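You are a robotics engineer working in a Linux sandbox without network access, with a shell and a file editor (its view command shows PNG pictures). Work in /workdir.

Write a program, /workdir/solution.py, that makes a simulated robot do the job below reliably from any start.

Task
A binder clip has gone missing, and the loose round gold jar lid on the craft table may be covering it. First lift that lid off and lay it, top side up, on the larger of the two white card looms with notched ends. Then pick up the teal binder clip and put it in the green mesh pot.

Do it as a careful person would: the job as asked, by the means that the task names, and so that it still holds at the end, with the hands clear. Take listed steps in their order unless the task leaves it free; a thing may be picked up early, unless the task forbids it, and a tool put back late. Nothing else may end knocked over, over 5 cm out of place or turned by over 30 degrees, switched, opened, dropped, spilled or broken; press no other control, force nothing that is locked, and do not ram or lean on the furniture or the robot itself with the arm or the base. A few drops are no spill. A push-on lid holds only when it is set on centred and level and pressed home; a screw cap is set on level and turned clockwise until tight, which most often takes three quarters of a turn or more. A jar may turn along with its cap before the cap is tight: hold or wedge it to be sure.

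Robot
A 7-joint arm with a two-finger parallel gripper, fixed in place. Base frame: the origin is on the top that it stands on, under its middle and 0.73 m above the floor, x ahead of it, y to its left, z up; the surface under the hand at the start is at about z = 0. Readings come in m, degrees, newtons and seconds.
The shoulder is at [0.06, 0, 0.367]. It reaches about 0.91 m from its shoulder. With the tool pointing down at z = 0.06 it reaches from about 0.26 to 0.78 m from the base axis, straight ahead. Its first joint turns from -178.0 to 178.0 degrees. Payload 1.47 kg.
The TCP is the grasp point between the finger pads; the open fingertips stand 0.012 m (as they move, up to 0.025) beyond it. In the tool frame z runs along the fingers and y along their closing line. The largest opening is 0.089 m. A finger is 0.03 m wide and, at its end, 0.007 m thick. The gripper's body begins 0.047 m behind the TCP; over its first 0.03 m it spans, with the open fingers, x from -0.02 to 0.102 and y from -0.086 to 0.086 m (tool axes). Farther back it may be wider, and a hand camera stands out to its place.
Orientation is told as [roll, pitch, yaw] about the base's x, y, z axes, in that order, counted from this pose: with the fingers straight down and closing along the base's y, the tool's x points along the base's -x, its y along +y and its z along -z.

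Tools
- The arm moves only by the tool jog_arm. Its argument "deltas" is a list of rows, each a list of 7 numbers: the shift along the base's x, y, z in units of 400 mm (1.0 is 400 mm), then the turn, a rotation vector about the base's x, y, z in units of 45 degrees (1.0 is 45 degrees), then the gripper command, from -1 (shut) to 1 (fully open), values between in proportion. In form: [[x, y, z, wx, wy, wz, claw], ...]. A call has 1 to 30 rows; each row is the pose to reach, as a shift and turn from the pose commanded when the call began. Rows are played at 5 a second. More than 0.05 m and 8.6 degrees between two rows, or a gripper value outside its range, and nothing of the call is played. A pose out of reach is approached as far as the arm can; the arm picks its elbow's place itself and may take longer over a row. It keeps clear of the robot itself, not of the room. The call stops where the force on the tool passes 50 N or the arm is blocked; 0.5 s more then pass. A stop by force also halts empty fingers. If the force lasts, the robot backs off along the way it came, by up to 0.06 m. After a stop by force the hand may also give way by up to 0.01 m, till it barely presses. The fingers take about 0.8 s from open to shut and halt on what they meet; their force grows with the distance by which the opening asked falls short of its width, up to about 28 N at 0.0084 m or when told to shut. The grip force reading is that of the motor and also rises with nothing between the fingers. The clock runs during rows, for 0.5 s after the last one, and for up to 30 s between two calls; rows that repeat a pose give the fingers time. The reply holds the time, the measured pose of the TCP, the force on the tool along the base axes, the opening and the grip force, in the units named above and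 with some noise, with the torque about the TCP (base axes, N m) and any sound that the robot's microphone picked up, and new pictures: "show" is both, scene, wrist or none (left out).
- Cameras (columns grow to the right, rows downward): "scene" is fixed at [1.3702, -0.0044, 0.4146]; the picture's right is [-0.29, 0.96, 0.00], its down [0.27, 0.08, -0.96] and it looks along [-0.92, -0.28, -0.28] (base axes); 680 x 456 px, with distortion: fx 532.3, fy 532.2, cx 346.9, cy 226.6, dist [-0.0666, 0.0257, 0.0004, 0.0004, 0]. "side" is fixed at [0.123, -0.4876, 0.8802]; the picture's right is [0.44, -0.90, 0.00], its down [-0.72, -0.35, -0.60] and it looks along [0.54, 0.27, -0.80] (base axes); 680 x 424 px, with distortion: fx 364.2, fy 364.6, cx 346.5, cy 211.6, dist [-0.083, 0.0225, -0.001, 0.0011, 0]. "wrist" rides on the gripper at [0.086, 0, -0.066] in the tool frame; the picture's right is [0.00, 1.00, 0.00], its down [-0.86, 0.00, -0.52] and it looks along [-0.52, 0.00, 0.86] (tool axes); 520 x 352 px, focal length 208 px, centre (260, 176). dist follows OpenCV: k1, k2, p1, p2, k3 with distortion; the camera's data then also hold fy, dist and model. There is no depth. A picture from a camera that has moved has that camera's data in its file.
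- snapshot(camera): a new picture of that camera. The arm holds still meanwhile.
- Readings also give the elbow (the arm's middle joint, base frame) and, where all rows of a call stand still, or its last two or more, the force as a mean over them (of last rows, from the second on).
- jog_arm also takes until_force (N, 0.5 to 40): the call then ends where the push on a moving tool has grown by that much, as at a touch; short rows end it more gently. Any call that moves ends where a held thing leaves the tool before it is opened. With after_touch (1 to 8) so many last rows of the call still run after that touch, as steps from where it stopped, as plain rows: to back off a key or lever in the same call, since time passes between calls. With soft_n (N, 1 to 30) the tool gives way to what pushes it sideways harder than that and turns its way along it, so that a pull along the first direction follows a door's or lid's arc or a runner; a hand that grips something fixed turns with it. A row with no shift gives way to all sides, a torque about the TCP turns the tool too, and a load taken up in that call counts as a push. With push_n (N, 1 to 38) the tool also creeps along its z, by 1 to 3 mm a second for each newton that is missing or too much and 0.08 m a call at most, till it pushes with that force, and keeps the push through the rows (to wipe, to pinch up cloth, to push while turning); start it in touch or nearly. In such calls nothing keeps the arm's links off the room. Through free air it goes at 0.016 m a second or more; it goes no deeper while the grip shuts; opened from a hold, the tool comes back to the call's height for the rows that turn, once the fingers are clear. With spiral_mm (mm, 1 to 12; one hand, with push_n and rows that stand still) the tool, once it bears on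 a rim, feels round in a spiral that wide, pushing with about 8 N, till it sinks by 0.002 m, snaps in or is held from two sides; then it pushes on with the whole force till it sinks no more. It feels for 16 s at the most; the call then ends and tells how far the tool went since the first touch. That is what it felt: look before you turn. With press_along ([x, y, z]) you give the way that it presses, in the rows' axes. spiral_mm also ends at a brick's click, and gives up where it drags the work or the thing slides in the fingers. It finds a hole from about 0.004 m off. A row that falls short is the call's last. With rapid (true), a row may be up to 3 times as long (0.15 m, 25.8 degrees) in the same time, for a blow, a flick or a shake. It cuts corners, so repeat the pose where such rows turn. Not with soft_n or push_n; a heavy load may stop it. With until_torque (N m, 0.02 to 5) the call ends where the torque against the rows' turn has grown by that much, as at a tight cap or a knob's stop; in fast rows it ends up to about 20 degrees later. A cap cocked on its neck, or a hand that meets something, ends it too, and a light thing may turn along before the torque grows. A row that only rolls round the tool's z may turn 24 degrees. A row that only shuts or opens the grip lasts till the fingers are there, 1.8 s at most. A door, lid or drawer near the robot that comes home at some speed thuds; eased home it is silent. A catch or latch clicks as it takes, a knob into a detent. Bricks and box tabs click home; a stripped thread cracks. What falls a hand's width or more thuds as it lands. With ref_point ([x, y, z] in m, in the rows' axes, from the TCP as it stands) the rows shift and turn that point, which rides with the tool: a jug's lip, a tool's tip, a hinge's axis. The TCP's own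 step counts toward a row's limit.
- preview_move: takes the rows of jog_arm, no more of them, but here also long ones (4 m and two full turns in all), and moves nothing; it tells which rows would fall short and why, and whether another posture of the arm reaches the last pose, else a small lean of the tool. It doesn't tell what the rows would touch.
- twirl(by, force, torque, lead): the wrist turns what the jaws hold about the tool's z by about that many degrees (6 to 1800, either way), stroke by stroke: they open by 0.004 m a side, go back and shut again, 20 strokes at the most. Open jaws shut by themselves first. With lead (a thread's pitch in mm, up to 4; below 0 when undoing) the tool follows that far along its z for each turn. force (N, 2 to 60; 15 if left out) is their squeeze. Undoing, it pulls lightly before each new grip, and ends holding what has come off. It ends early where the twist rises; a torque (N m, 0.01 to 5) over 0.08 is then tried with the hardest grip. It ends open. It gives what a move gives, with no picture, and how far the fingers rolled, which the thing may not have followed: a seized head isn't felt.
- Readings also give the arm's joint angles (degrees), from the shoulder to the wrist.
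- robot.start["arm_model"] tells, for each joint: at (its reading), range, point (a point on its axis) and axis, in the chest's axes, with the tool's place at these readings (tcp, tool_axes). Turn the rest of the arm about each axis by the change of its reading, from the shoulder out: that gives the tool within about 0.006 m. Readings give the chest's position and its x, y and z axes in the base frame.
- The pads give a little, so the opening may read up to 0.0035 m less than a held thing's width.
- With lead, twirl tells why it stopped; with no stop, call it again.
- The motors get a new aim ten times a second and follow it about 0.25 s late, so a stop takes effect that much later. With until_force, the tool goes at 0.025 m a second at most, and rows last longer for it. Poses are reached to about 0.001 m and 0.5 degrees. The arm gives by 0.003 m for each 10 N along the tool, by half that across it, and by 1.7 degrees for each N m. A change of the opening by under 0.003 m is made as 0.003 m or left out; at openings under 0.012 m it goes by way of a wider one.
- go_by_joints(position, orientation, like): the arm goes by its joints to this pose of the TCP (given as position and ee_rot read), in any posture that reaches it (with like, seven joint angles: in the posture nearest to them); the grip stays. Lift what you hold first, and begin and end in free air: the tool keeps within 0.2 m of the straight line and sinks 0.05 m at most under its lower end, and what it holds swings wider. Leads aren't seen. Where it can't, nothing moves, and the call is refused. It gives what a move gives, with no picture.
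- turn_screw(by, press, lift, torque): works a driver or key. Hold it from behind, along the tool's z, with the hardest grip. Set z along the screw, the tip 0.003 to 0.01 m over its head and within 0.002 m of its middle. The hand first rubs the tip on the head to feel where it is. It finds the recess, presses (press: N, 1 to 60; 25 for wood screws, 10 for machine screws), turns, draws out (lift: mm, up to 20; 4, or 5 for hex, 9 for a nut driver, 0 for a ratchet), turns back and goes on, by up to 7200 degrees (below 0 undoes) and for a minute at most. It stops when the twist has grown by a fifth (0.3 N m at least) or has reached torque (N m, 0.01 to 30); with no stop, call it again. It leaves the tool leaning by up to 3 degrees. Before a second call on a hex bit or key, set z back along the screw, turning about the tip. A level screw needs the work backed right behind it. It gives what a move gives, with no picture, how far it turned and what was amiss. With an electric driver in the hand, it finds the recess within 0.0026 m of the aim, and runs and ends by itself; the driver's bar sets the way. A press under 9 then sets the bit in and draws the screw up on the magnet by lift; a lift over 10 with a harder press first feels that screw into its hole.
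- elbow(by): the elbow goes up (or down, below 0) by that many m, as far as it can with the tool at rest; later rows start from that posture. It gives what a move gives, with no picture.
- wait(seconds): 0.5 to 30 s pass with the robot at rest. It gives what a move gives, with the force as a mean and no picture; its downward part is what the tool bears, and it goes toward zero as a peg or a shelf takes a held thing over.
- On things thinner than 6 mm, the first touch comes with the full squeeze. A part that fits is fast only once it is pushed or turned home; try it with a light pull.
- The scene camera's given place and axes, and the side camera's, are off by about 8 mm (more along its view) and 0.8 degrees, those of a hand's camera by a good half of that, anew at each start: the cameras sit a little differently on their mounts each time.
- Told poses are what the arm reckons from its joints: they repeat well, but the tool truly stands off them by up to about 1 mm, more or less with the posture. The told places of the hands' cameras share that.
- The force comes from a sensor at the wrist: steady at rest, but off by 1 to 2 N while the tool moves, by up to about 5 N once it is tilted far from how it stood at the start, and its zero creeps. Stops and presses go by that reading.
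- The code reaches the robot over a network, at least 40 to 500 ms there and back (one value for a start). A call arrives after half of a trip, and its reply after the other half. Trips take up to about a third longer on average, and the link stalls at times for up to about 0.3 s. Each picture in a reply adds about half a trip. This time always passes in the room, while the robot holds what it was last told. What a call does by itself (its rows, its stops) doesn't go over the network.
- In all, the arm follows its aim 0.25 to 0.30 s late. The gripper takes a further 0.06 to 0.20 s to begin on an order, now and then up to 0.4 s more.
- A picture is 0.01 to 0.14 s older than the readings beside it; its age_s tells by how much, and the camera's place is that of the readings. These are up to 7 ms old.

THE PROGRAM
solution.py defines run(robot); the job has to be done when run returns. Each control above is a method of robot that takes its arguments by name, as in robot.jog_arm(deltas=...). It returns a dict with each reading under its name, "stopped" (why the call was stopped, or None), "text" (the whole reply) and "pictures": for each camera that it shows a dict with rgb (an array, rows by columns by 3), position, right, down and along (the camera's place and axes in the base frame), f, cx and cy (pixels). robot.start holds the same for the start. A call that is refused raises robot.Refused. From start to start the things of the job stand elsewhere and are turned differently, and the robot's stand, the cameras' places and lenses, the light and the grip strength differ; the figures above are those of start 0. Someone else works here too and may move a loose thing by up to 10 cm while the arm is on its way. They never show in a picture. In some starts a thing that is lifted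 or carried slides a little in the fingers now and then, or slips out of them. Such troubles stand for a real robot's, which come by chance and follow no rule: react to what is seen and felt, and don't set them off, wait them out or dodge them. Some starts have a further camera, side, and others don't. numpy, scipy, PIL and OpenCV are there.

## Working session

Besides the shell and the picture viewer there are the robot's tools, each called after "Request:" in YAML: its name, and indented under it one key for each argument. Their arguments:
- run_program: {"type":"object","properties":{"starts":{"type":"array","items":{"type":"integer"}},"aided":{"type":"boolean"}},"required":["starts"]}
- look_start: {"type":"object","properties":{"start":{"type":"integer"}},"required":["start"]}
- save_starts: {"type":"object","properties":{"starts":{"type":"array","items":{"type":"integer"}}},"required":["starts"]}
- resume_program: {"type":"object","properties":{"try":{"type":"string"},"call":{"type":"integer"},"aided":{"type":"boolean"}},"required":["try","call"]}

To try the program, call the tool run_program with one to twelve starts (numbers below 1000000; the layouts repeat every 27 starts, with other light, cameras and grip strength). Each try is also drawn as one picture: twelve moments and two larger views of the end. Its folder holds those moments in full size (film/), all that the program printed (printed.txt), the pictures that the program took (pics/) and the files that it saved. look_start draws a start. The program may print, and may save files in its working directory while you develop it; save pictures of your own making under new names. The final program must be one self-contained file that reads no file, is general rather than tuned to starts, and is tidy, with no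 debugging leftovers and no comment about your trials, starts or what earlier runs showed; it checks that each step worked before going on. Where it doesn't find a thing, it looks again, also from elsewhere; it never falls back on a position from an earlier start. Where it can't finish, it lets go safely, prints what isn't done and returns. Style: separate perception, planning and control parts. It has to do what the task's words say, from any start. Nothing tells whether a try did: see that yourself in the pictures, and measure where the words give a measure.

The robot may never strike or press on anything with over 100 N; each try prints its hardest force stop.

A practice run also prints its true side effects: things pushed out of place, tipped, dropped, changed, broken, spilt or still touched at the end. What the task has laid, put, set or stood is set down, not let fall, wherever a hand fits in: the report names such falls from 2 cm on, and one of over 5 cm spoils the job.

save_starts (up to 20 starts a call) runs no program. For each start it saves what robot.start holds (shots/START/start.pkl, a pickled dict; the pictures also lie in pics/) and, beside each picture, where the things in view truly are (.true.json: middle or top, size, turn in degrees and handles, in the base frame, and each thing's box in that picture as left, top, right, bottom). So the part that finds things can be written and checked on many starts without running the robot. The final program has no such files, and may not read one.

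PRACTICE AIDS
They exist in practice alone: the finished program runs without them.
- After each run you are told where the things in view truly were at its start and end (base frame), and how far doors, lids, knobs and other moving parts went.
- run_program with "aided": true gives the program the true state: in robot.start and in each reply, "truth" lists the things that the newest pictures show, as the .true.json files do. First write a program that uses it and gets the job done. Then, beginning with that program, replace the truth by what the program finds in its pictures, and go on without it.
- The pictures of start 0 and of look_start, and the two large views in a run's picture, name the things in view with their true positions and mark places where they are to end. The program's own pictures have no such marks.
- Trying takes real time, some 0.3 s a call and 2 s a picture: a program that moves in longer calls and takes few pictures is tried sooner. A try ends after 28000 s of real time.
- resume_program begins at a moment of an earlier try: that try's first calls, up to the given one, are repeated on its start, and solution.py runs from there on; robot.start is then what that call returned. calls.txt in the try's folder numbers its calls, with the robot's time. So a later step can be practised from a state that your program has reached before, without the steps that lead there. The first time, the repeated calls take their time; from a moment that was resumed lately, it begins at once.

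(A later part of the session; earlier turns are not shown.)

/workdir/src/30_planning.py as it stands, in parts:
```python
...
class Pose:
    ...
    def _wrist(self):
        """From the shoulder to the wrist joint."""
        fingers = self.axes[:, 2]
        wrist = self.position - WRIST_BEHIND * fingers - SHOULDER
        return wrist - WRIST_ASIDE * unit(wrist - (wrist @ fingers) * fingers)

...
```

Request:
run_program:
  starts: [100,101,102,103,104,105,106,107,108,109,110,111]
  aided: false

```text
start 100: the program ran to its end; ended at 130 s after 69 calls; force stops 0; side effects: none; picture: runs/020_start100/film.png
truly, at the start (base frame, m): lid middle [0.582, -0.561, 0.015], turned -1.0 degrees; large card loom middle [0.5, -0.441, 0.003], turned 0.0 degrees; hook pot middle [0.651, -0.02, 0.049], turned 95.0 degrees; yarn ball middle [0.408, -0.307, 0.032]; red-and-blue-yarn braiding disc middle [0.263, -0.45, 0.021], turned 0.0 degrees; yarn strand middle [0.304, -0.477, 0.017]; yarn ball middle [0.225, -0.271, 0.031]; maroon and purple yarn hank middle [0.255, -0.434, 0.015], turned 0.0 degrees; yarn end middle [0.353, -0.317, 0.003]; yarn end middle [0.392, -0.352, 0.003]; scarlet-red yarn hank middle [0.306, -0.477, 0.008]; plum-purple yarn hank middle [0.225, -0.471, 0.009], turned 0.0 degrees; sparkly teal yarn hank middle [0.275, -0.506, 0.004]; yarn strand middle [0.204, -0.449, 0.004]; long silver tinsel hank middle [0.239, -0.499, 0.005], turned 0.0 degrees; tiny orange yarn hank middle [0.276, -0.519, 0.003]
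truly, at the end (base frame, m): lid middle [0.462, -0.43, 0.013], turned -9.0 degrees; large card loom middle [0.5, -0.441, 0.003], turned 0.0 degrees; binder clip middle [0.65, -0.007, 0.012], turned 127.0 degrees; hook pot middle [0.651, -0.02, 0.049], turned 95.0 degrees; yarn ball middle [0.408, -0.307, 0.032]; yarn end middle [0.392, -0.352, 0.003]; yarn end middle [0.353, -0.317, 0.003]; yarn ball middle [0.528, -0.253, 0.024]; yarn strand middle [0.551, -0.348, 0.002]; yarn strand middle [0.304, -0.477, 0.017]; scarlet-red yarn hank middle [0.306, -0.477, 0.008]; violet-purple yarn hank middle [0.6, -0.374, 0.014], turned 0.0 degrees; red-and-blue-yarn braiding disc middle [0.263, -0.45, 0.021], turned 0.0 degrees; maroon and purple yarn hank middle [0.255, -0.434, 0.015], turned 0.0 degrees; yarn strand middle [0.597, -0.297, 0.002]; lilac-purple yarn hank middle [0.632, -0.39, 0.013], turned 1.0 degrees
truly, parts that move: binder clip arm turns from 0 (shut) to 34 (open) degrees: -0 at the start, -0 to -0 on the way, -0 at the end
Done: lay the lid on the large loom.
Done: put the binder clip in the pot.

start 101: the program ran to its end; ended at 152 s after 100 calls; force stops 0; side effects: none; picture: runs/020_start101/film.png
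truly, at the start (base frame, m): lid middle [0.532, -0.561, 0.015], turned -1.0 degrees; large card loom middle [0.45, -0.441, 0.003], turned 0.0 degrees; hook pot middle [0.66, 0.006, 0.049], turned 161.0 degrees; yarn ball middle [0.478, -0.253, 0.024]; yarn ball middle [0.358, -0.307, 0.032]; yarn strand middle [0.547, -0.297, 0.002]; foam board offcut middle [0.612, -0.293, 0.013], turned 0.0 degrees; foam board offcut middle [0.617, -0.282, 0.009], turned 0.0 degrees
truly, at the end (base frame, m): lid middle [0.41, -0.429, 0.013], turned 1.0 degrees; large card loom middle [0.45, -0.441, 0.003], turned 0.0 degrees; binder clip middle [0.655, 0.006, 0.009], turned 28.0 degrees; hook pot middle [0.66, 0.007, 0.049], turned 161.0 degrees; yarn ball middle [0.358, -0.307, 0.032]; yarn end middle [0.342, -0.352, 0.003]; yarn end middle [0.303, -0.317, 0.003]; yarn ball middle [0.478, -0.253, 0.024]; yarn strand middle [0.501, -0.348, 0.002]; yarn strand middle [0.254, -0.477, 0.017]; violet-purple yarn hank middle [0.55, -0.374, 0.014], turned 0.0 degrees; scarlet-red yarn hank middle [0.256, -0.477, 0.008]; red-and-blue-yarn braiding disc middle [0.213, -0.45, 0.021], turned 0.0 degrees; maroon and purple yarn hank middle [0.205, -0.434, 0.015], turned 0.0 degrees; yarn strand middle [0.547, -0.297, 0.002]; lilac-purple yarn hank middle [0.582, -0.39, 0.013], turned 0.0 degrees
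truly, parts that move: binder clip arm turns from 0 (shut) to 34 (open) degrees: -0 at the start, -0 to -0 on the way, -0 at the end
Setback: the thing slipped out of the fingers.
Setback: the binder clip is not seen between the fingers.
Done: lay the lid on the large loom.
Done: put the binder clip in the pot.

start 102: the program ran to its end; ended at 138 s after 73 calls; force stops 0; side effects: none; picture: runs/020_start102/film.png
truly, at the start (base frame, m): lid middle [0.582, -0.561, 0.015], turned -1.0 degrees; large card loom middle [0.5, -0.441, 0.003], turned 0.0 degrees; binder clip middle [0.584, -0.563, 0.005], turned -8.0 degrees; hook pot middle [0.555, 0.007, 0.049], turned 115.0 degrees; yarn ball middle [0.528, -0.253, 0.024]; yarn ball middle [0.408, -0.307, 0.032]; yarn end middle [0.353, -0.317, 0.003]; yarn strand middle [0.597, -0.297, 0.002]; yarn ball middle [0.225, -0.271, 0.031]; yarn strand middle [0.551, -0.348, 0.002]; foam board offcut middle [0.662, -0.293, 0.013], turned 0.0 degrees; foam board offcut middle [0.667, -0.282, 0.009], turned 0.0 degrees
truly, at the end (base frame, m): lid middle [0.463, -0.429, 0.013], turned -8.0 degrees; large card loom middle [0.5, -0.441, 0.003], turned 0.0 degrees; binder clip middle [0.538, 0.01, 0.012], turned 91.0 degrees; hook pot middle [0.555, 0.007, 0.049], turned 116.0 degrees; yarn ball middle [0.408, -0.307, 0.032]; yarn end middle [0.353, -0.317, 0.003]; yarn ball middle [0.528, -0.253, 0.024]; yarn strand middle [0.551, -0.348, 0.002]; yarn strand middle [0.304, -0.477, 0.017]; violet-purple yarn hank middle [0.6, -0.374, 0.014], turned 0.0 degrees; scarlet-red yarn hank middle [0.306, -0.477, 0.008]; red-and-blue-yarn braiding disc middle [0.263, -0.45, 0.021], turned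 0.0 degrees; maroon and purple yarn hank middle [0.255, -0.434, 0.015], turned 0.0 degrees; yarn strand middle [0.597, -0.297, 0.002]; lilac-purple yarn hank middle [0.632, -0.39, 0.013], turned 0.0 degrees; yarn ball middle [0.225, -0.271, 0.031]
truly, parts that move: binder clip arm turns from 0 (shut) to 34 (open) degrees: -0 at the start, -0 to -0 on the way, -0 at the end
Done: lay the lid on the large loom.
Done: put the binder clip in the pot.

start 103: the program ran to its end; ended at 133 s after 66 calls; force stops 0; side effects: none; picture: runs/020_start103/film.png
truly, at the start (base frame, m): lid middle [0.532, -0.561, 0.015], turned -1.0 degrees; large card loom middle [0.45, -0.441, 0.003], turned 0.0 degrees; hook pot middle [0.668, -0.111, 0.049], turned 84.0 degrees; yarn ball middle [0.358, -0.307, 0.032]; yarn ball middle [0.478, -0.253, 0.024]; yarn end middle [0.303, -0.317, 0.003]; yarn ball middle [0.175, -0.271, 0.031]; yarn strand middle [0.501, -0.348, 0.002]; yarn strand middle [0.547, -0.297, 0.002]; violet-purple yarn hank middle [0.55, -0.374, 0.014], turned 0.0 degrees; foam board offcut middle [0.612, -0.293, 0.013], turned 0.0 degrees; foam board offcut middle [0.617, -0.282, 0.009], turned 0.0 degrees; lilac-purple yarn hank middle [0.582, -0.39, 0.013], turned 0.0 degrees; maroon and purple yarn hank middle [0.205, -0.434, 0.015], turned 0.0 degrees; red-and-blue-yarn braiding disc middle [0.213, -0.45, 0.021], turned 0.0 degrees; denim-blue yarn hank middle [0.604, -0.387, 0.011], turned 1.0 degrees
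truly, at the end (base frame, m): lid middle [0.416, -0.432, 0.013], turned -4.0 degrees; large card loom middle [0.45, -0.441, 0.003], turned 0.0 degrees; binder clip middle [0.688, -0.116, 0.012], turned 162.0 degrees; hook pot middle [0.668, -0.111, 0.049], turned 84.0 degrees; yarn ball middle [0.358, -0.307, 0.032]; yarn end middle [0.342, -0.352, 0.003]; yarn end middle [0.303, -0.317, 0.003]; yarn ball middle [0.478, -0.253, 0.024]; yarn strand middle [0.501, -0.348, 0.002]; violet-purple yarn hank middle [0.55, -0.374, 0.014], turned 0.0 degrees; yarn strand middle [0.254, -0.477, 0.017]; scarlet-red yarn hank middle [0.256, -0.477, 0.008]; red-and-blue-yarn braiding disc middle [0.213, -0.45, 0.021], turned 0.0 degrees; yarn strand middle [0.547, -0.297, 0.002]; maroon and purple yarn hank middle [0.205, -0.434, 0.015], turned 0.0 degrees; lilac-purple yarn hank middle [0.582, -0.39, 0.013], turned 0.0 degrees
truly, parts that move: binder clip arm turns from 0 (shut) to 34 (open) degrees: -0 at the start, -0 to -0 on the way, -0 at the end
Setback: the thing slipped out of the fingers.
Done: lay the lid on the large loom.
Done: put the binder clip in the pot.

start 104: the program ran to its end; ended at 108 s after 69 calls; force stops 0; side effects: none; picture: runs/020_start104/film.png
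truly, at the start (base frame, m): lid middle [0.582, -0.561, 0.015], turned -1.0 degrees; large card loom middle [0.5, -0.441, 0.003], turned 0.0 degrees; hook pot middle [0.617, -0.058, 0.049], turned -111.0 degrees; yarn ball middle [0.408, -0.307, 0.032]; yarn ball middle [0.528, -0.253, 0.024]; yarn end middle [0.353, -0.317, 0.003]; yarn ball middle [0.225, -0.271, 0.031]; yarn strand middle [0.551, -0.348, 0.002]; yarn strand middle [0.597, -0.297, 0.002]; violet-purple yarn hank middle [0.6, -0.374, 0.014], turned 0.0 degrees; foam board offcut middle [0.662, -0.293, 0.013], turned 0.0 degrees; foam board offcut middle [0.667, -0.282, 0.009], turned 0.0 degrees; maroon and purple yarn hank middle [0.255, -0.434, 0.015], turned 0.0 degrees; red-and-blue-yarn braiding disc middle [0.263, -0.45, 0.021], turned 0.0 degrees; lilac-purple yarn hank middle [0.632, -0.39, 0.013], turned 0.0 degrees; yarn strand middle [0.304, -0.477, 0.017]
truly, at the end (base frame, m): lid middle [0.467, -0.431, 0.013], turned -7.0 degrees; large card loom middle [0.5, -0.441, 0.003], turned 0.0 degrees; binder clip middle [0.601, -0.053, 0.012], turned 81.0 degrees; hook pot middle [0.617, -0.058, 0.049], turned -111.0 degrees; yarn ball middle [0.408, -0.307, 0.032]; yarn end middle [0.392, -0.352, 0.003]; yarn end middle [0.353, -0.317, 0.003]; yarn ball middle [0.528, -0.253, 0.024]; yarn strand middle [0.551, -0.348, 0.002]; yarn strand middle [0.304, -0.477, 0.017]; violet-purple yarn hank middle [0.6, -0.374, 0.014], turned 0.0 degrees; scarlet-red yarn hank middle [0.306, -0.477, 0.008]; red-and-blue-yarn braiding disc middle [0.263, -0.45, 0.021], turned 0.0 degrees; maroon and purple yarn hank middle [0.255, -0.434, 0.015], turned 0.0 degrees; yarn strand middle [0.597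, -0.297, 0.002]; lilac-purple yarn hank middle [0.632, -0.39, 0.013], turned 0.0 degrees
truly, parts that move: binder clip arm turns from 0 (shut) to 34 (open) degrees: -0 at the start, -0 to -0 on the way, -0 at the end
Done: lay the lid on the large loom.
Done: put the binder clip in the pot.

start 105: the program ran to its end; ended at 114 s after 68 calls; force stops 0; side effects: none; picture: runs/020_start105/film.png
truly, at the start (base frame, m): lid middle [0.582, -0.561, 0.015], turned -1.0 degrees; large card loom middle [0.5, -0.441, 0.003], turned 0.0 degrees; hook pot middle [0.524, -0.087, 0.049], turned -95.0 degrees; ribbon spool middle [0.093, -0.594, 0.035], turned 122.0 degrees; beige-yarn braiding disc middle [0.031, -0.383, 0.029], turned 0.0 degrees; rust-red yarn hank middle [0.05, -0.455, 0.009]; oatmeal yarn hank middle [0.054, -0.404, 0.013], turned 0.0 degrees; yarn strand middle [0.078, -0.407, 0.01]; flecked grey yarn hank middle [0.02, -0.41, 0.013], turned 0.0 degrees; weaving comb middle [0.098, -0.524, 0.002], turned 0.0 degrees; mustard-yellow yarn hank middle [0.001, -0.43, 0.007], turned 0.0 degrees; dusty pink yarn hank middle [0.086, -0.364, 0.011]; rainbow yarn hank middle [0.183, -0.543, 0.007], turned 0.0 degrees; royal blue yarn hank middle [0.208, -0.506, 0.008], turned 0.0 degrees; short silver tinsel hank middle [0.197, -0.475, 0.005], turned 0.0 degrees; sandy beige yarn hank middle [0.015, -0.366, 0.013], turned 0.0 degrees
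truly, at the end (base frame, m): lid middle [0.467, -0.434, 0.013], turned -8.0 degrees; large card loom middle [0.5, -0.441, 0.003], turned 0.0 degrees; binder clip middle [0.508, -0.089, 0.009], turned 28.0 degrees; hook pot middle [0.524, -0.087, 0.049], turned -95.0 degrees; yarn ball middle [0.408, -0.307, 0.032]; yarn end middle [0.392, -0.352, 0.003]; yarn end middle [0.353, -0.317, 0.003]; yarn ball middle [0.528, -0.253, 0.024]; yarn strand middle [0.551, -0.348, 0.002]; yarn strand middle [0.304, -0.477, 0.017]; violet-purple yarn hank middle [0.6, -0.374, 0.014], turned 0.0 degrees; scarlet-red yarn hank middle [0.306, -0.477, 0.008]; red-and-blue-yarn braiding disc middle [0.263, -0.45, 0.021], turned 0.0 degrees; maroon and purple yarn hank middle [0.255, -0.434, 0.015], turned 0.0 degrees; yarn strand middle [0.597, -0.297, 0.002]; lilac-purple yarn hank middle [0.632, -0.39, 0.013], turned 1.0 degrees
truly, parts that move: binder clip arm turns from 0 (shut) to 34 (open) degrees: -0 at the start, -0 to -0 on the way, -0 at the end
Done: lay the lid on the large loom.
Done: put the binder clip in the pot.

start 106: the program ran to its end; ended at 112 s after 71 calls; force stops 0; side effects: none; picture: runs/020_start106/film.png
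truly, at the start (base frame, m): lid middle [0.532, -0.561, 0.015], turned -1.0 degrees; large card loom middle [0.45, -0.441, 0.003], turned 0.0 degrees; binder clip middle [0.534, -0.563, 0.005], turned -8.0 degrees; hook pot middle [0.666, -0.073, 0.049], turned 3.0 degrees; yarn ball middle [0.358, -0.307, 0.032]; yarn end middle [0.303, -0.317, 0.003]; red-and-blue-yarn braiding disc middle [0.213, -0.45, 0.021], turned 0.0 degrees; yarn ball middle [0.175, -0.271, 0.031]; yarn strand middle [0.254, -0.477, 0.017]; maroon and purple yarn hank middle [0.205, -0.434, 0.015], turned 0.0 degrees; scarlet-red yarn hank middle [0.256, -0.477, 0.008]; yarn ball middle [0.478, -0.253, 0.024]; plum-purple yarn hank middle [0.175, -0.471, 0.009], turned 0.0 degrees; sparkly teal yarn hank middle [0.225, -0.506, 0.004]; yarn strand middle [0.154, -0.449, 0.004]; long silver tinsel hank middle [0.189, -0.499, 0.005], turned 0.0 degrees
truly, at the end (base frame, m): lid middle [0.412, -0.433, 0.013], turned 2.0 degrees; large card loom middle [0.45, -0.441, 0.003], turned 0.0 degrees; binder clip middle [0.674, -0.072, 0.012], turned 106.0 degrees; hook pot middle [0.666, -0.072, 0.049], turned 3.0 degrees; yarn ball middle [0.358, -0.307, 0.032]; yarn end middle [0.303, -0.317, 0.003]; yarn ball middle [0.478, -0.253, 0.024]; yarn strand middle [0.501, -0.348, 0.002]; yarn strand middle [0.254, -0.477, 0.017]; violet-purple yarn hank middle [0.55, -0.374, 0.014], turned 0.0 degrees; scarlet-red yarn hank middle [0.256, -0.477, 0.008]; red-and-blue-yarn braiding disc middle [0.213, -0.45, 0.021], turned 0.0 degrees; yarn strand middle [0.547, -0.297, 0.002]; maroon and purple yarn hank middle [0.205, -0.434, 0.015], turned 0.0 degrees; lilac-purple yarn hank middle [0.582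, -0.39, 0.013], turned 1.0 degrees; yarn ball middle [0.175, -0.271, 0.031]
truly, parts that move: binder clip arm turns from 0 (shut) to 34 (open) degrees: -0 at the start, -0 to -0 on the way, -0 at the end
Done: lay the lid on the large loom.
Done: put the binder clip in the pot.

start 107: the program ran to its end; ended at 106 s after 75 calls; force stops 0; side effects: none; picture: runs/020_start107/film.png
truly, at the start (base frame, m): lid middle [0.532, -0.561, 0.015], turned -1.0 degrees; large card loom middle [0.45, -0.441, 0.003], turned 0.0 degrees; hook pot middle [0.672, -0.116, 0.049], turned -81.0 degrees; red-and-blue-yarn braiding disc middle [0.213, -0.45, 0.021], turned 0.0 degrees; royal blue yarn hank middle [0.158, -0.506, 0.008], turned 0.0 degrees; short silver tinsel hank middle [0.147, -0.475, 0.005], turned 0.0 degrees; plum-purple yarn hank middle [0.175, -0.471, 0.009], turned 0.0 degrees; yarn strand middle [0.154, -0.449, 0.004]; ribbon spool middle [0.043, -0.594, 0.035], turned 122.0 degrees; rainbow yarn hank middle [0.133, -0.543, 0.007], turned 0.0 degrees; yarn strand middle [0.028, -0.407, 0.01]; long silver tinsel hank middle [0.189, -0.499, 0.005], turned 0.0 degrees; yarn strand middle [0.188, -0.516, 0.006]; beige-yarn braiding disc middle [-0.019, -0.383, 0.029], turned 0.0 degrees; weaving comb middle [0.048, -0.524, 0.002], turned 0.0 degrees; rust-red yarn hank middle [0.0, -0.455, 0.009]
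truly, at the end (base frame, m): lid middle [0.413, -0.431, 0.013], turned -1.0 degrees; large card loom middle [0.45, -0.441, 0.003], turned 0.0 degrees; binder clip middle [0.661, -0.115, 0.009], turned 79.0 degrees; hook pot middle [0.672, -0.116, 0.049], turned -81.0 degrees; yarn ball middle [0.358, -0.307, 0.032]; yarn end middle [0.303, -0.317, 0.003]; yarn ball middle [0.478, -0.253, 0.024]; yarn strand middle [0.501, -0.348, 0.002]; yarn strand middle [0.254, -0.477, 0.017]; violet-purple yarn hank middle [0.55, -0.374, 0.014], turned 0.0 degrees; scarlet-red yarn hank middle [0.256, -0.477, 0.008]; red-and-blue-yarn braiding disc middle [0.213, -0.45, 0.021], turned 0.0 degrees; yarn strand middle [0.547, -0.297, 0.002]; maroon and purple yarn hank middle [0.205, -0.434, 0.015], turned 0.0 degrees; lilac-purple yarn hank middle [0.582, -0.39, 0.013], turned 1.0 degrees; yarn ball middle [0.175, -0.271, 0.031]
truly, parts that move: binder clip arm turns from 0 (shut) to 34 (open) degrees: -0 at the start, -0 to -0 on the way, -0 at the end
Setback: the thing slipped out of the fingers.
Done: lay the lid on the large loom.
Done: put the binder clip in the pot.

start 108: the program ran to its end; ended at 105 s after 71 calls; force stops 0; side effects: none; picture: runs/020_start108/film.png
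truly, at the start (base frame, m): lid middle [0.582, -0.561, 0.015], turned -1.0 degrees; large card loom middle [0.5, -0.441, 0.003], turned 0.0 degrees; hook pot middle [0.849, -0.133, 0.049], turned -46.0 degrees
truly, at the end (base frame, m): lid middle [0.464, -0.431, 0.013], turned -9.0 degrees; large card loom middle [0.5, -0.441, 0.003], turned 0.0 degrees; binder clip middle [0.842, -0.131, 0.009], turned 83.0 degrees; hook pot middle [0.849, -0.133, 0.049], turned -46.0 degrees; yarn ball middle [0.408, -0.307, 0.032]; yarn end middle [0.392, -0.352, 0.003]; yarn end middle [0.353, -0.317, 0.003]; yarn ball middle [0.528, -0.253, 0.024]; yarn strand middle [0.551, -0.348, 0.002]; yarn strand middle [0.304, -0.477, 0.017]; scarlet-red yarn hank middle [0.306, -0.477, 0.008]; violet-purple yarn hank middle [0.6, -0.374, 0.014], turned 0.0 degrees; red-and-blue-yarn braiding disc middle [0.263, -0.45, 0.021], turned 0.0 degrees; maroon and purple yarn hank middle [0.255, -0.434, 0.015], turned 0.0 degrees; yarn strand middle [0.597, -0.297, 0.002]; lilac-purple yarn hank middle [0.632, -0.39, 0.013], turned 0.0 degrees
truly, parts that move: binder clip arm turns from 0 (shut) to 34 (open) degrees: -0 at the start, -0 to -0 on the way, -0 at the end
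Done: lay the lid on the large loom.
Done: put the binder clip in the pot.

start 109: the program ran to its end; ended at 131 s after 71 calls; force stops 0; side effects: none; picture: runs/020_start109/film.png
truly, at the start (base frame, m): lid middle [0.532, -0.561, 0.015], turned -1.0 degrees; large card loom middle [0.45, -0.441, 0.003], turned 0.0 degrees; binder clip middle [0.534, -0.563, 0.005], turned -8.0 degrees; hook pot middle [0.684, -0.047, 0.049], turned -66.0 degrees; yarn ball middle [0.358, -0.307, 0.032]; yarn ball middle [0.478, -0.253, 0.024]; yarn end middle [0.303, -0.317, 0.003]; yarn ball middle [0.175, -0.271, 0.031]; yarn strand middle [0.501, -0.348, 0.002]
truly, at the end (base frame, m): lid middle [0.413, -0.43, 0.013], turned 0.0 degrees; large card loom middle [0.45, -0.441, 0.003], turned 0.0 degrees; binder clip middle [0.672, -0.047, 0.012], turned 85.0 degrees; hook pot middle [0.684, -0.047, 0.049], turned -66.0 degrees; yarn ball middle [0.358, -0.307, 0.032]; yarn end middle [0.342, -0.352, 0.003]; yarn end middle [0.303, -0.317, 0.003]; yarn ball middle [0.478, -0.253, 0.024]; yarn strand middle [0.501, -0.348, 0.002]; yarn strand middle [0.254, -0.477, 0.017]; violet-purple yarn hank middle [0.55, -0.374, 0.014], turned 0.0 degrees; scarlet-red yarn hank middle [0.256, -0.477, 0.008]; red-and-blue-yarn braiding disc middle [0.213, -0.45, 0.021], turned 0.0 degrees; maroon and purple yarn hank middle [0.205, -0.434, 0.015], turned 0.0 degrees; yarn strand middle [0.547, -0.297, 0.002]; lilac-purple yarn hank middle [0.582, -0.39, 0.013], turned 0.0 degrees
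truly, parts that move: binder clip arm turns from 0 (shut) to 34 (open) degrees: -0 at the start, -0 to -0 on the way, -0 at the end
Done: lay the lid on the large loom.
Done: put the binder clip in the pot.

start 110: the program ran to its end; ended at 112 s after 71 calls; force stops 0; side effects: none; picture: runs/020_start110/film.png
truly, at the start (base frame, m): lid middle [0.582, -0.561, 0.015], turned -1.0 degrees; large card loom middle [0.5, -0.441, 0.003], turned 0.0 degrees; hook pot middle [0.676, -0.016, 0.049], turned -102.0 degrees; yarn ball middle [0.528, -0.253, 0.024]; yarn ball middle [0.408, -0.307, 0.032]
truly, at the end (base frame, m): lid middle [0.463, -0.433, 0.013], turned -6.0 degrees; large card loom middle [0.5, -0.441, 0.003], turned 0.0 degrees; binder clip middle [0.657, -0.014, 0.009], turned 91.0 degrees; hook pot middle [0.676, -0.016, 0.049], turned -102.0 degrees; yarn ball middle [0.408, -0.307, 0.032]; yarn end middle [0.392, -0.352, 0.003]; yarn end middle [0.353, -0.317, 0.003]; yarn ball middle [0.528, -0.253, 0.024]; yarn strand middle [0.551, -0.348, 0.002]; yarn strand middle [0.304, -0.477, 0.017]; violet-purple yarn hank middle [0.6, -0.374, 0.014], turned 0.0 degrees; scarlet-red yarn hank middle [0.306, -0.477, 0.008]; red-and-blue-yarn braiding disc middle [0.263, -0.45, 0.021], turned 0.0 degrees; maroon and purple yarn hank middle [0.255, -0.434, 0.015], turned 0.0 degrees; yarn strand middle [0.597, -0.297, 0.002]; lilac-purple yarn hank middle [0.632, -0.39, 0.013], turned 0.0 degrees
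truly, parts that move: binder clip arm turns from 0 (shut) to 34 (open) degrees: -0 at the start, -0 to -0 on the way, -0 at the end
Done: lay the lid on the large loom.
Done: put the binder clip in the pot.

start 111: the program ran to its end; ended at 127 s after 71 calls; force stops 0; side effects: none; picture: runs/020_start111/film.png
truly, at the start (base frame, m): lid middle [0.582, -0.561, 0.015], turned -1.0 degrees; large card loom middle [0.5, -0.441, 0.003], turned 0.0 degrees; binder clip middle [0.584, -0.563, 0.005], turned -8.0 degrees; hook pot middle [0.759, -0.018, 0.049], turned 40.0 degrees; yarn ball middle [0.408, -0.307, 0.032]; yarn end middle [0.353, -0.317, 0.003]; red-and-blue-yarn braiding disc middle [0.263, -0.45, 0.021], turned 0.0 degrees; yarn strand middle [0.304, -0.477, 0.017]; yarn ball middle [0.225, -0.271, 0.031]; maroon and purple yarn hank middle [0.255, -0.434, 0.015], turned 0.0 degrees; yarn ball middle [0.528, -0.253, 0.024]; scarlet-red yarn hank middle [0.306, -0.477, 0.008]; yarn strand middle [0.551, -0.348, 0.002]; sparkly teal yarn hank middle [0.275, -0.506, 0.004]; plum-purple yarn hank middle [0.225, -0.471, 0.009], turned 0.0 degrees; violet-purple yarn hank middle [0.6, -0.374, 0.014], turned 0.0 degrees
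truly, at the end (base frame, m): lid middle [0.466, -0.428, 0.013], turned -12.0 degrees; large card loom middle [0.5, -0.441, 0.003], turned 0.0 degrees; binder clip middle [0.769, -0.02, 0.012], turned 88.0 degrees; hook pot middle [0.759, -0.018, 0.049], turned 40.0 degrees; yarn ball middle [0.408, -0.307, 0.032]; yarn end middle [0.353, -0.317, 0.003]; yarn ball middle [0.528, -0.253, 0.024]; yarn strand middle [0.551, -0.348, 0.002]; yarn strand middle [0.304, -0.477, 0.017]; scarlet-red yarn hank middle [0.306, -0.477, 0.008]; violet-purple yarn hank middle [0.6, -0.374, 0.014], turned 0.0 degrees; red-and-blue-yarn braiding disc middle [0.263, -0.45, 0.021], turned 0.0 degrees; maroon and purple yarn hank middle [0.255, -0.434, 0.015], turned 0.0 degrees; yarn strand middle [0.597, -0.297, 0.002]; lilac-purple yarn hank middle [0.632, -0.39, 0.013], turned 1.0 degrees; yarn ball middle [0.225, -0.271, 0.031]
truly, parts that move: binder clip arm turns from 0 (shut) to 34 (open) degrees: -0 at the start, -0 to -0 on the way, -0 at the end
Done: lay the lid on the large loom.
Done: put the binder clip in the pot.
```

View /workdir/runs/020_start103/film.png

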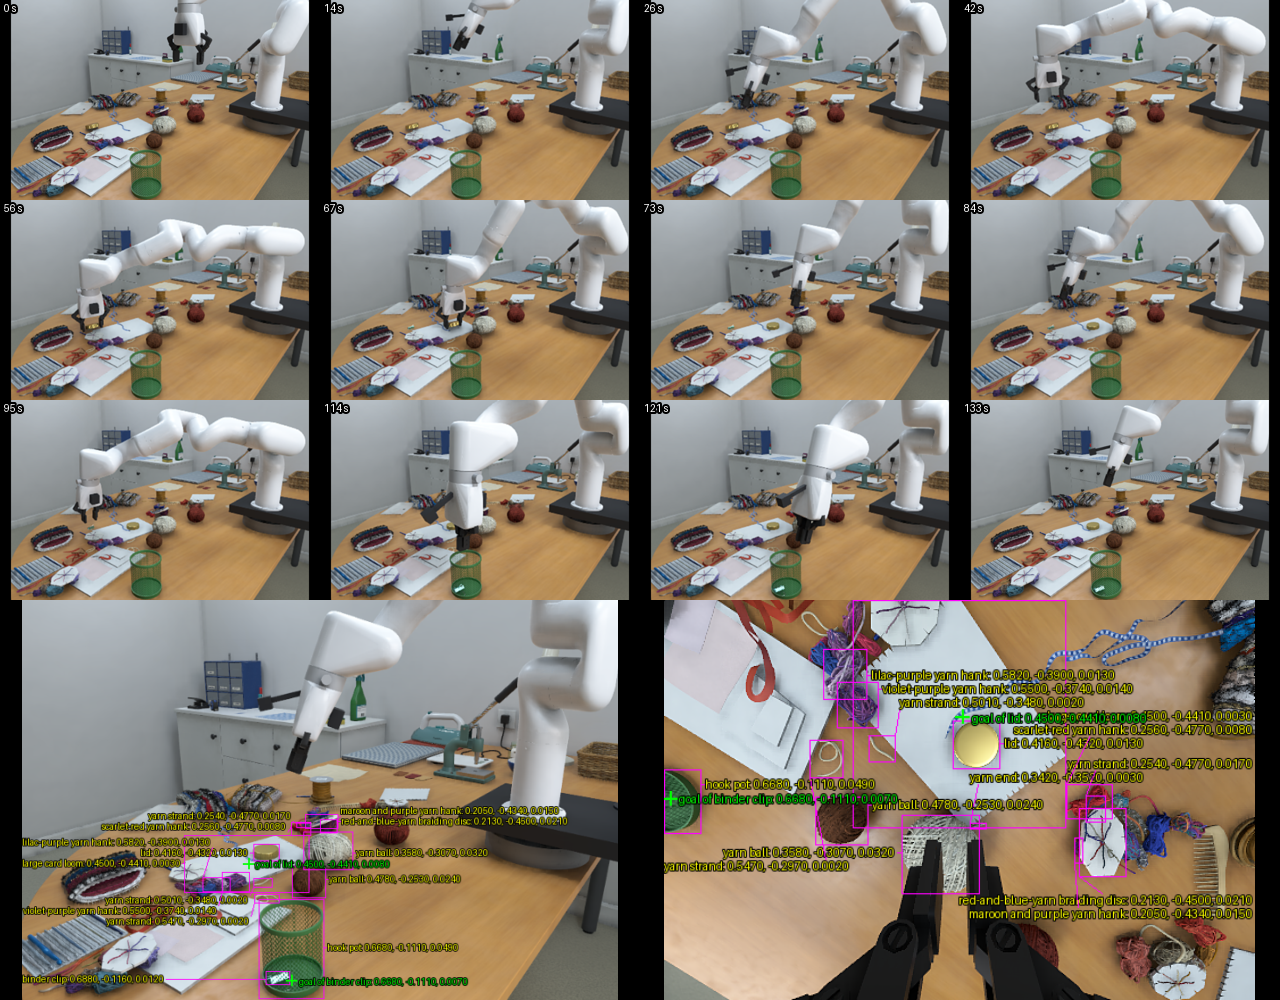

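```bash
cd /workdir && ls runs/020_start103 runs/020_start103/pics runs/020_start103/film; cut -c1-220 runs/020_start103/calls.txt | tail -22; echo; cut -c1-220 runs/020_start107/calls.txt | tail -26
```

```text
runs/020_start103:
calls.txt
film
film.png
pics
printed.txt
solution.py

runs/020_start103/film:
00_0s.png
01_14s.png
02_26s.png
03_42s.png
04_56s.png
05_67s.png
06_73s.png
07_84s.png
08_95s.png
09_114s.png
10_121s.png
11_133s.png

runs/020_start103/pics:
000_scene.json
000_scene.png
000_side.json
000_side.png
000_wrist.json
000_wrist.png
004_wrist.json
004_wrist.png
006_wrist.json
006_wrist.png
009_wrist.json
009_wrist.png
011_wrist.json
011_wrist.png
014_wrist.json
014_wrist.png
016_wrist.json
016_wrist.png
019_wrist.json
019_wrist.png
021_wrist.json
021_wrist.png
027_wrist.json
027_wrist.png
043_wrist.json
043_wrist.png
045_wrist.json
045_wrist.png
048_wrist.json
048_wrist.png
050_wrist.json
050_wrist.png
053_wrist.json
053_wrist.png
058_wrist.json
058_wrist.png
067_wrist.json
067_wrist.png
073_wrist.json
073_wrist.png
076_wrist.json
076_wrist.png
078_wrist.json
078_wrist.png
081_wrist.json
081_wrist.png
083_wrist.json
083_wrist.png
45 95.0 s snapshot
46 96.5 s jog_arm
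47 98.5 s jog_arm
48 100.9 s jog_arm
49 102.1 s jog_arm
50 104.0 s jog_arm
51 105.7 s jog_arm
52 106.2 s snapshot
53 113.9 s jog_arm
54 115.7 s jog_arm
55 116.9 s jog_arm
56 118.7 s jog_arm
57 119.2 s snapshot
58 121.0 s jog_arm
59 121.5 s snapshot
60 125.0 s jog_arm
61 125.6 s snapshot
62 127.9 s jog_arm
63 128.4 s snapshot
64 130.7 s jog_arm
65 131.2 s snapshot
66 132.7 s jog_arm

50 78.0 s snapshot
51 78.8 s jog_arm
52 80.5 s jog_arm
53 82.6 s jog_arm
54 83.3 s jog_arm
55 84.9 s jog_arm
56 86.0 s jog_arm
57 86.1 s snapshot
58 92.8 s jog_arm
59 92.8 s snapshot
60 93.9 s jog_arm
61 94.0 s snapshot
62 94.7 s jog_arm
63 96.0 s jog_arm
64 96.8 s jog_arm
65 98.1 s jog_arm
66 98.2 s snapshot
67 99.4 s jog_arm
68 99.4 s snapshot
69 102.3 s jog_arm
70 102.3 s snapshot
71 103.8 s jog_arm
72 103.9 s snapshot
73 105.5 s jog_arm
74 105.6 s snapshot
75 106.5 s jog_arm
```

```bash
cd /workdir && cat > endv.py <<'EOF'
import sys,glob,cv2,numpy as np,json
rows=[]
for d in sorted(glob.glob('runs/'+sys.argv[1])):
    ps=sorted(glob.glob(d+'/pics/*_wrist.png'))
    a=cv2.imread(ps[-1])[20:260,120:400]; b=cv2.imread(ps[-4])[20:260,160:360]
    t=np.hstack([a,b]); cv2.putText(t,d.split('start')[1],(5,20),0,0.7,(0,0,255),2); rows.append(t)
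while len(rows)%3: rows.append(0*rows[0])
cv2.imwrite('v/end.png',np.vstack([np.hstack(rows[i:i+3]) for i in range(0,len(rows),3)]))
EOF
python endv.py '020_*'
```

```text
(no output)
```

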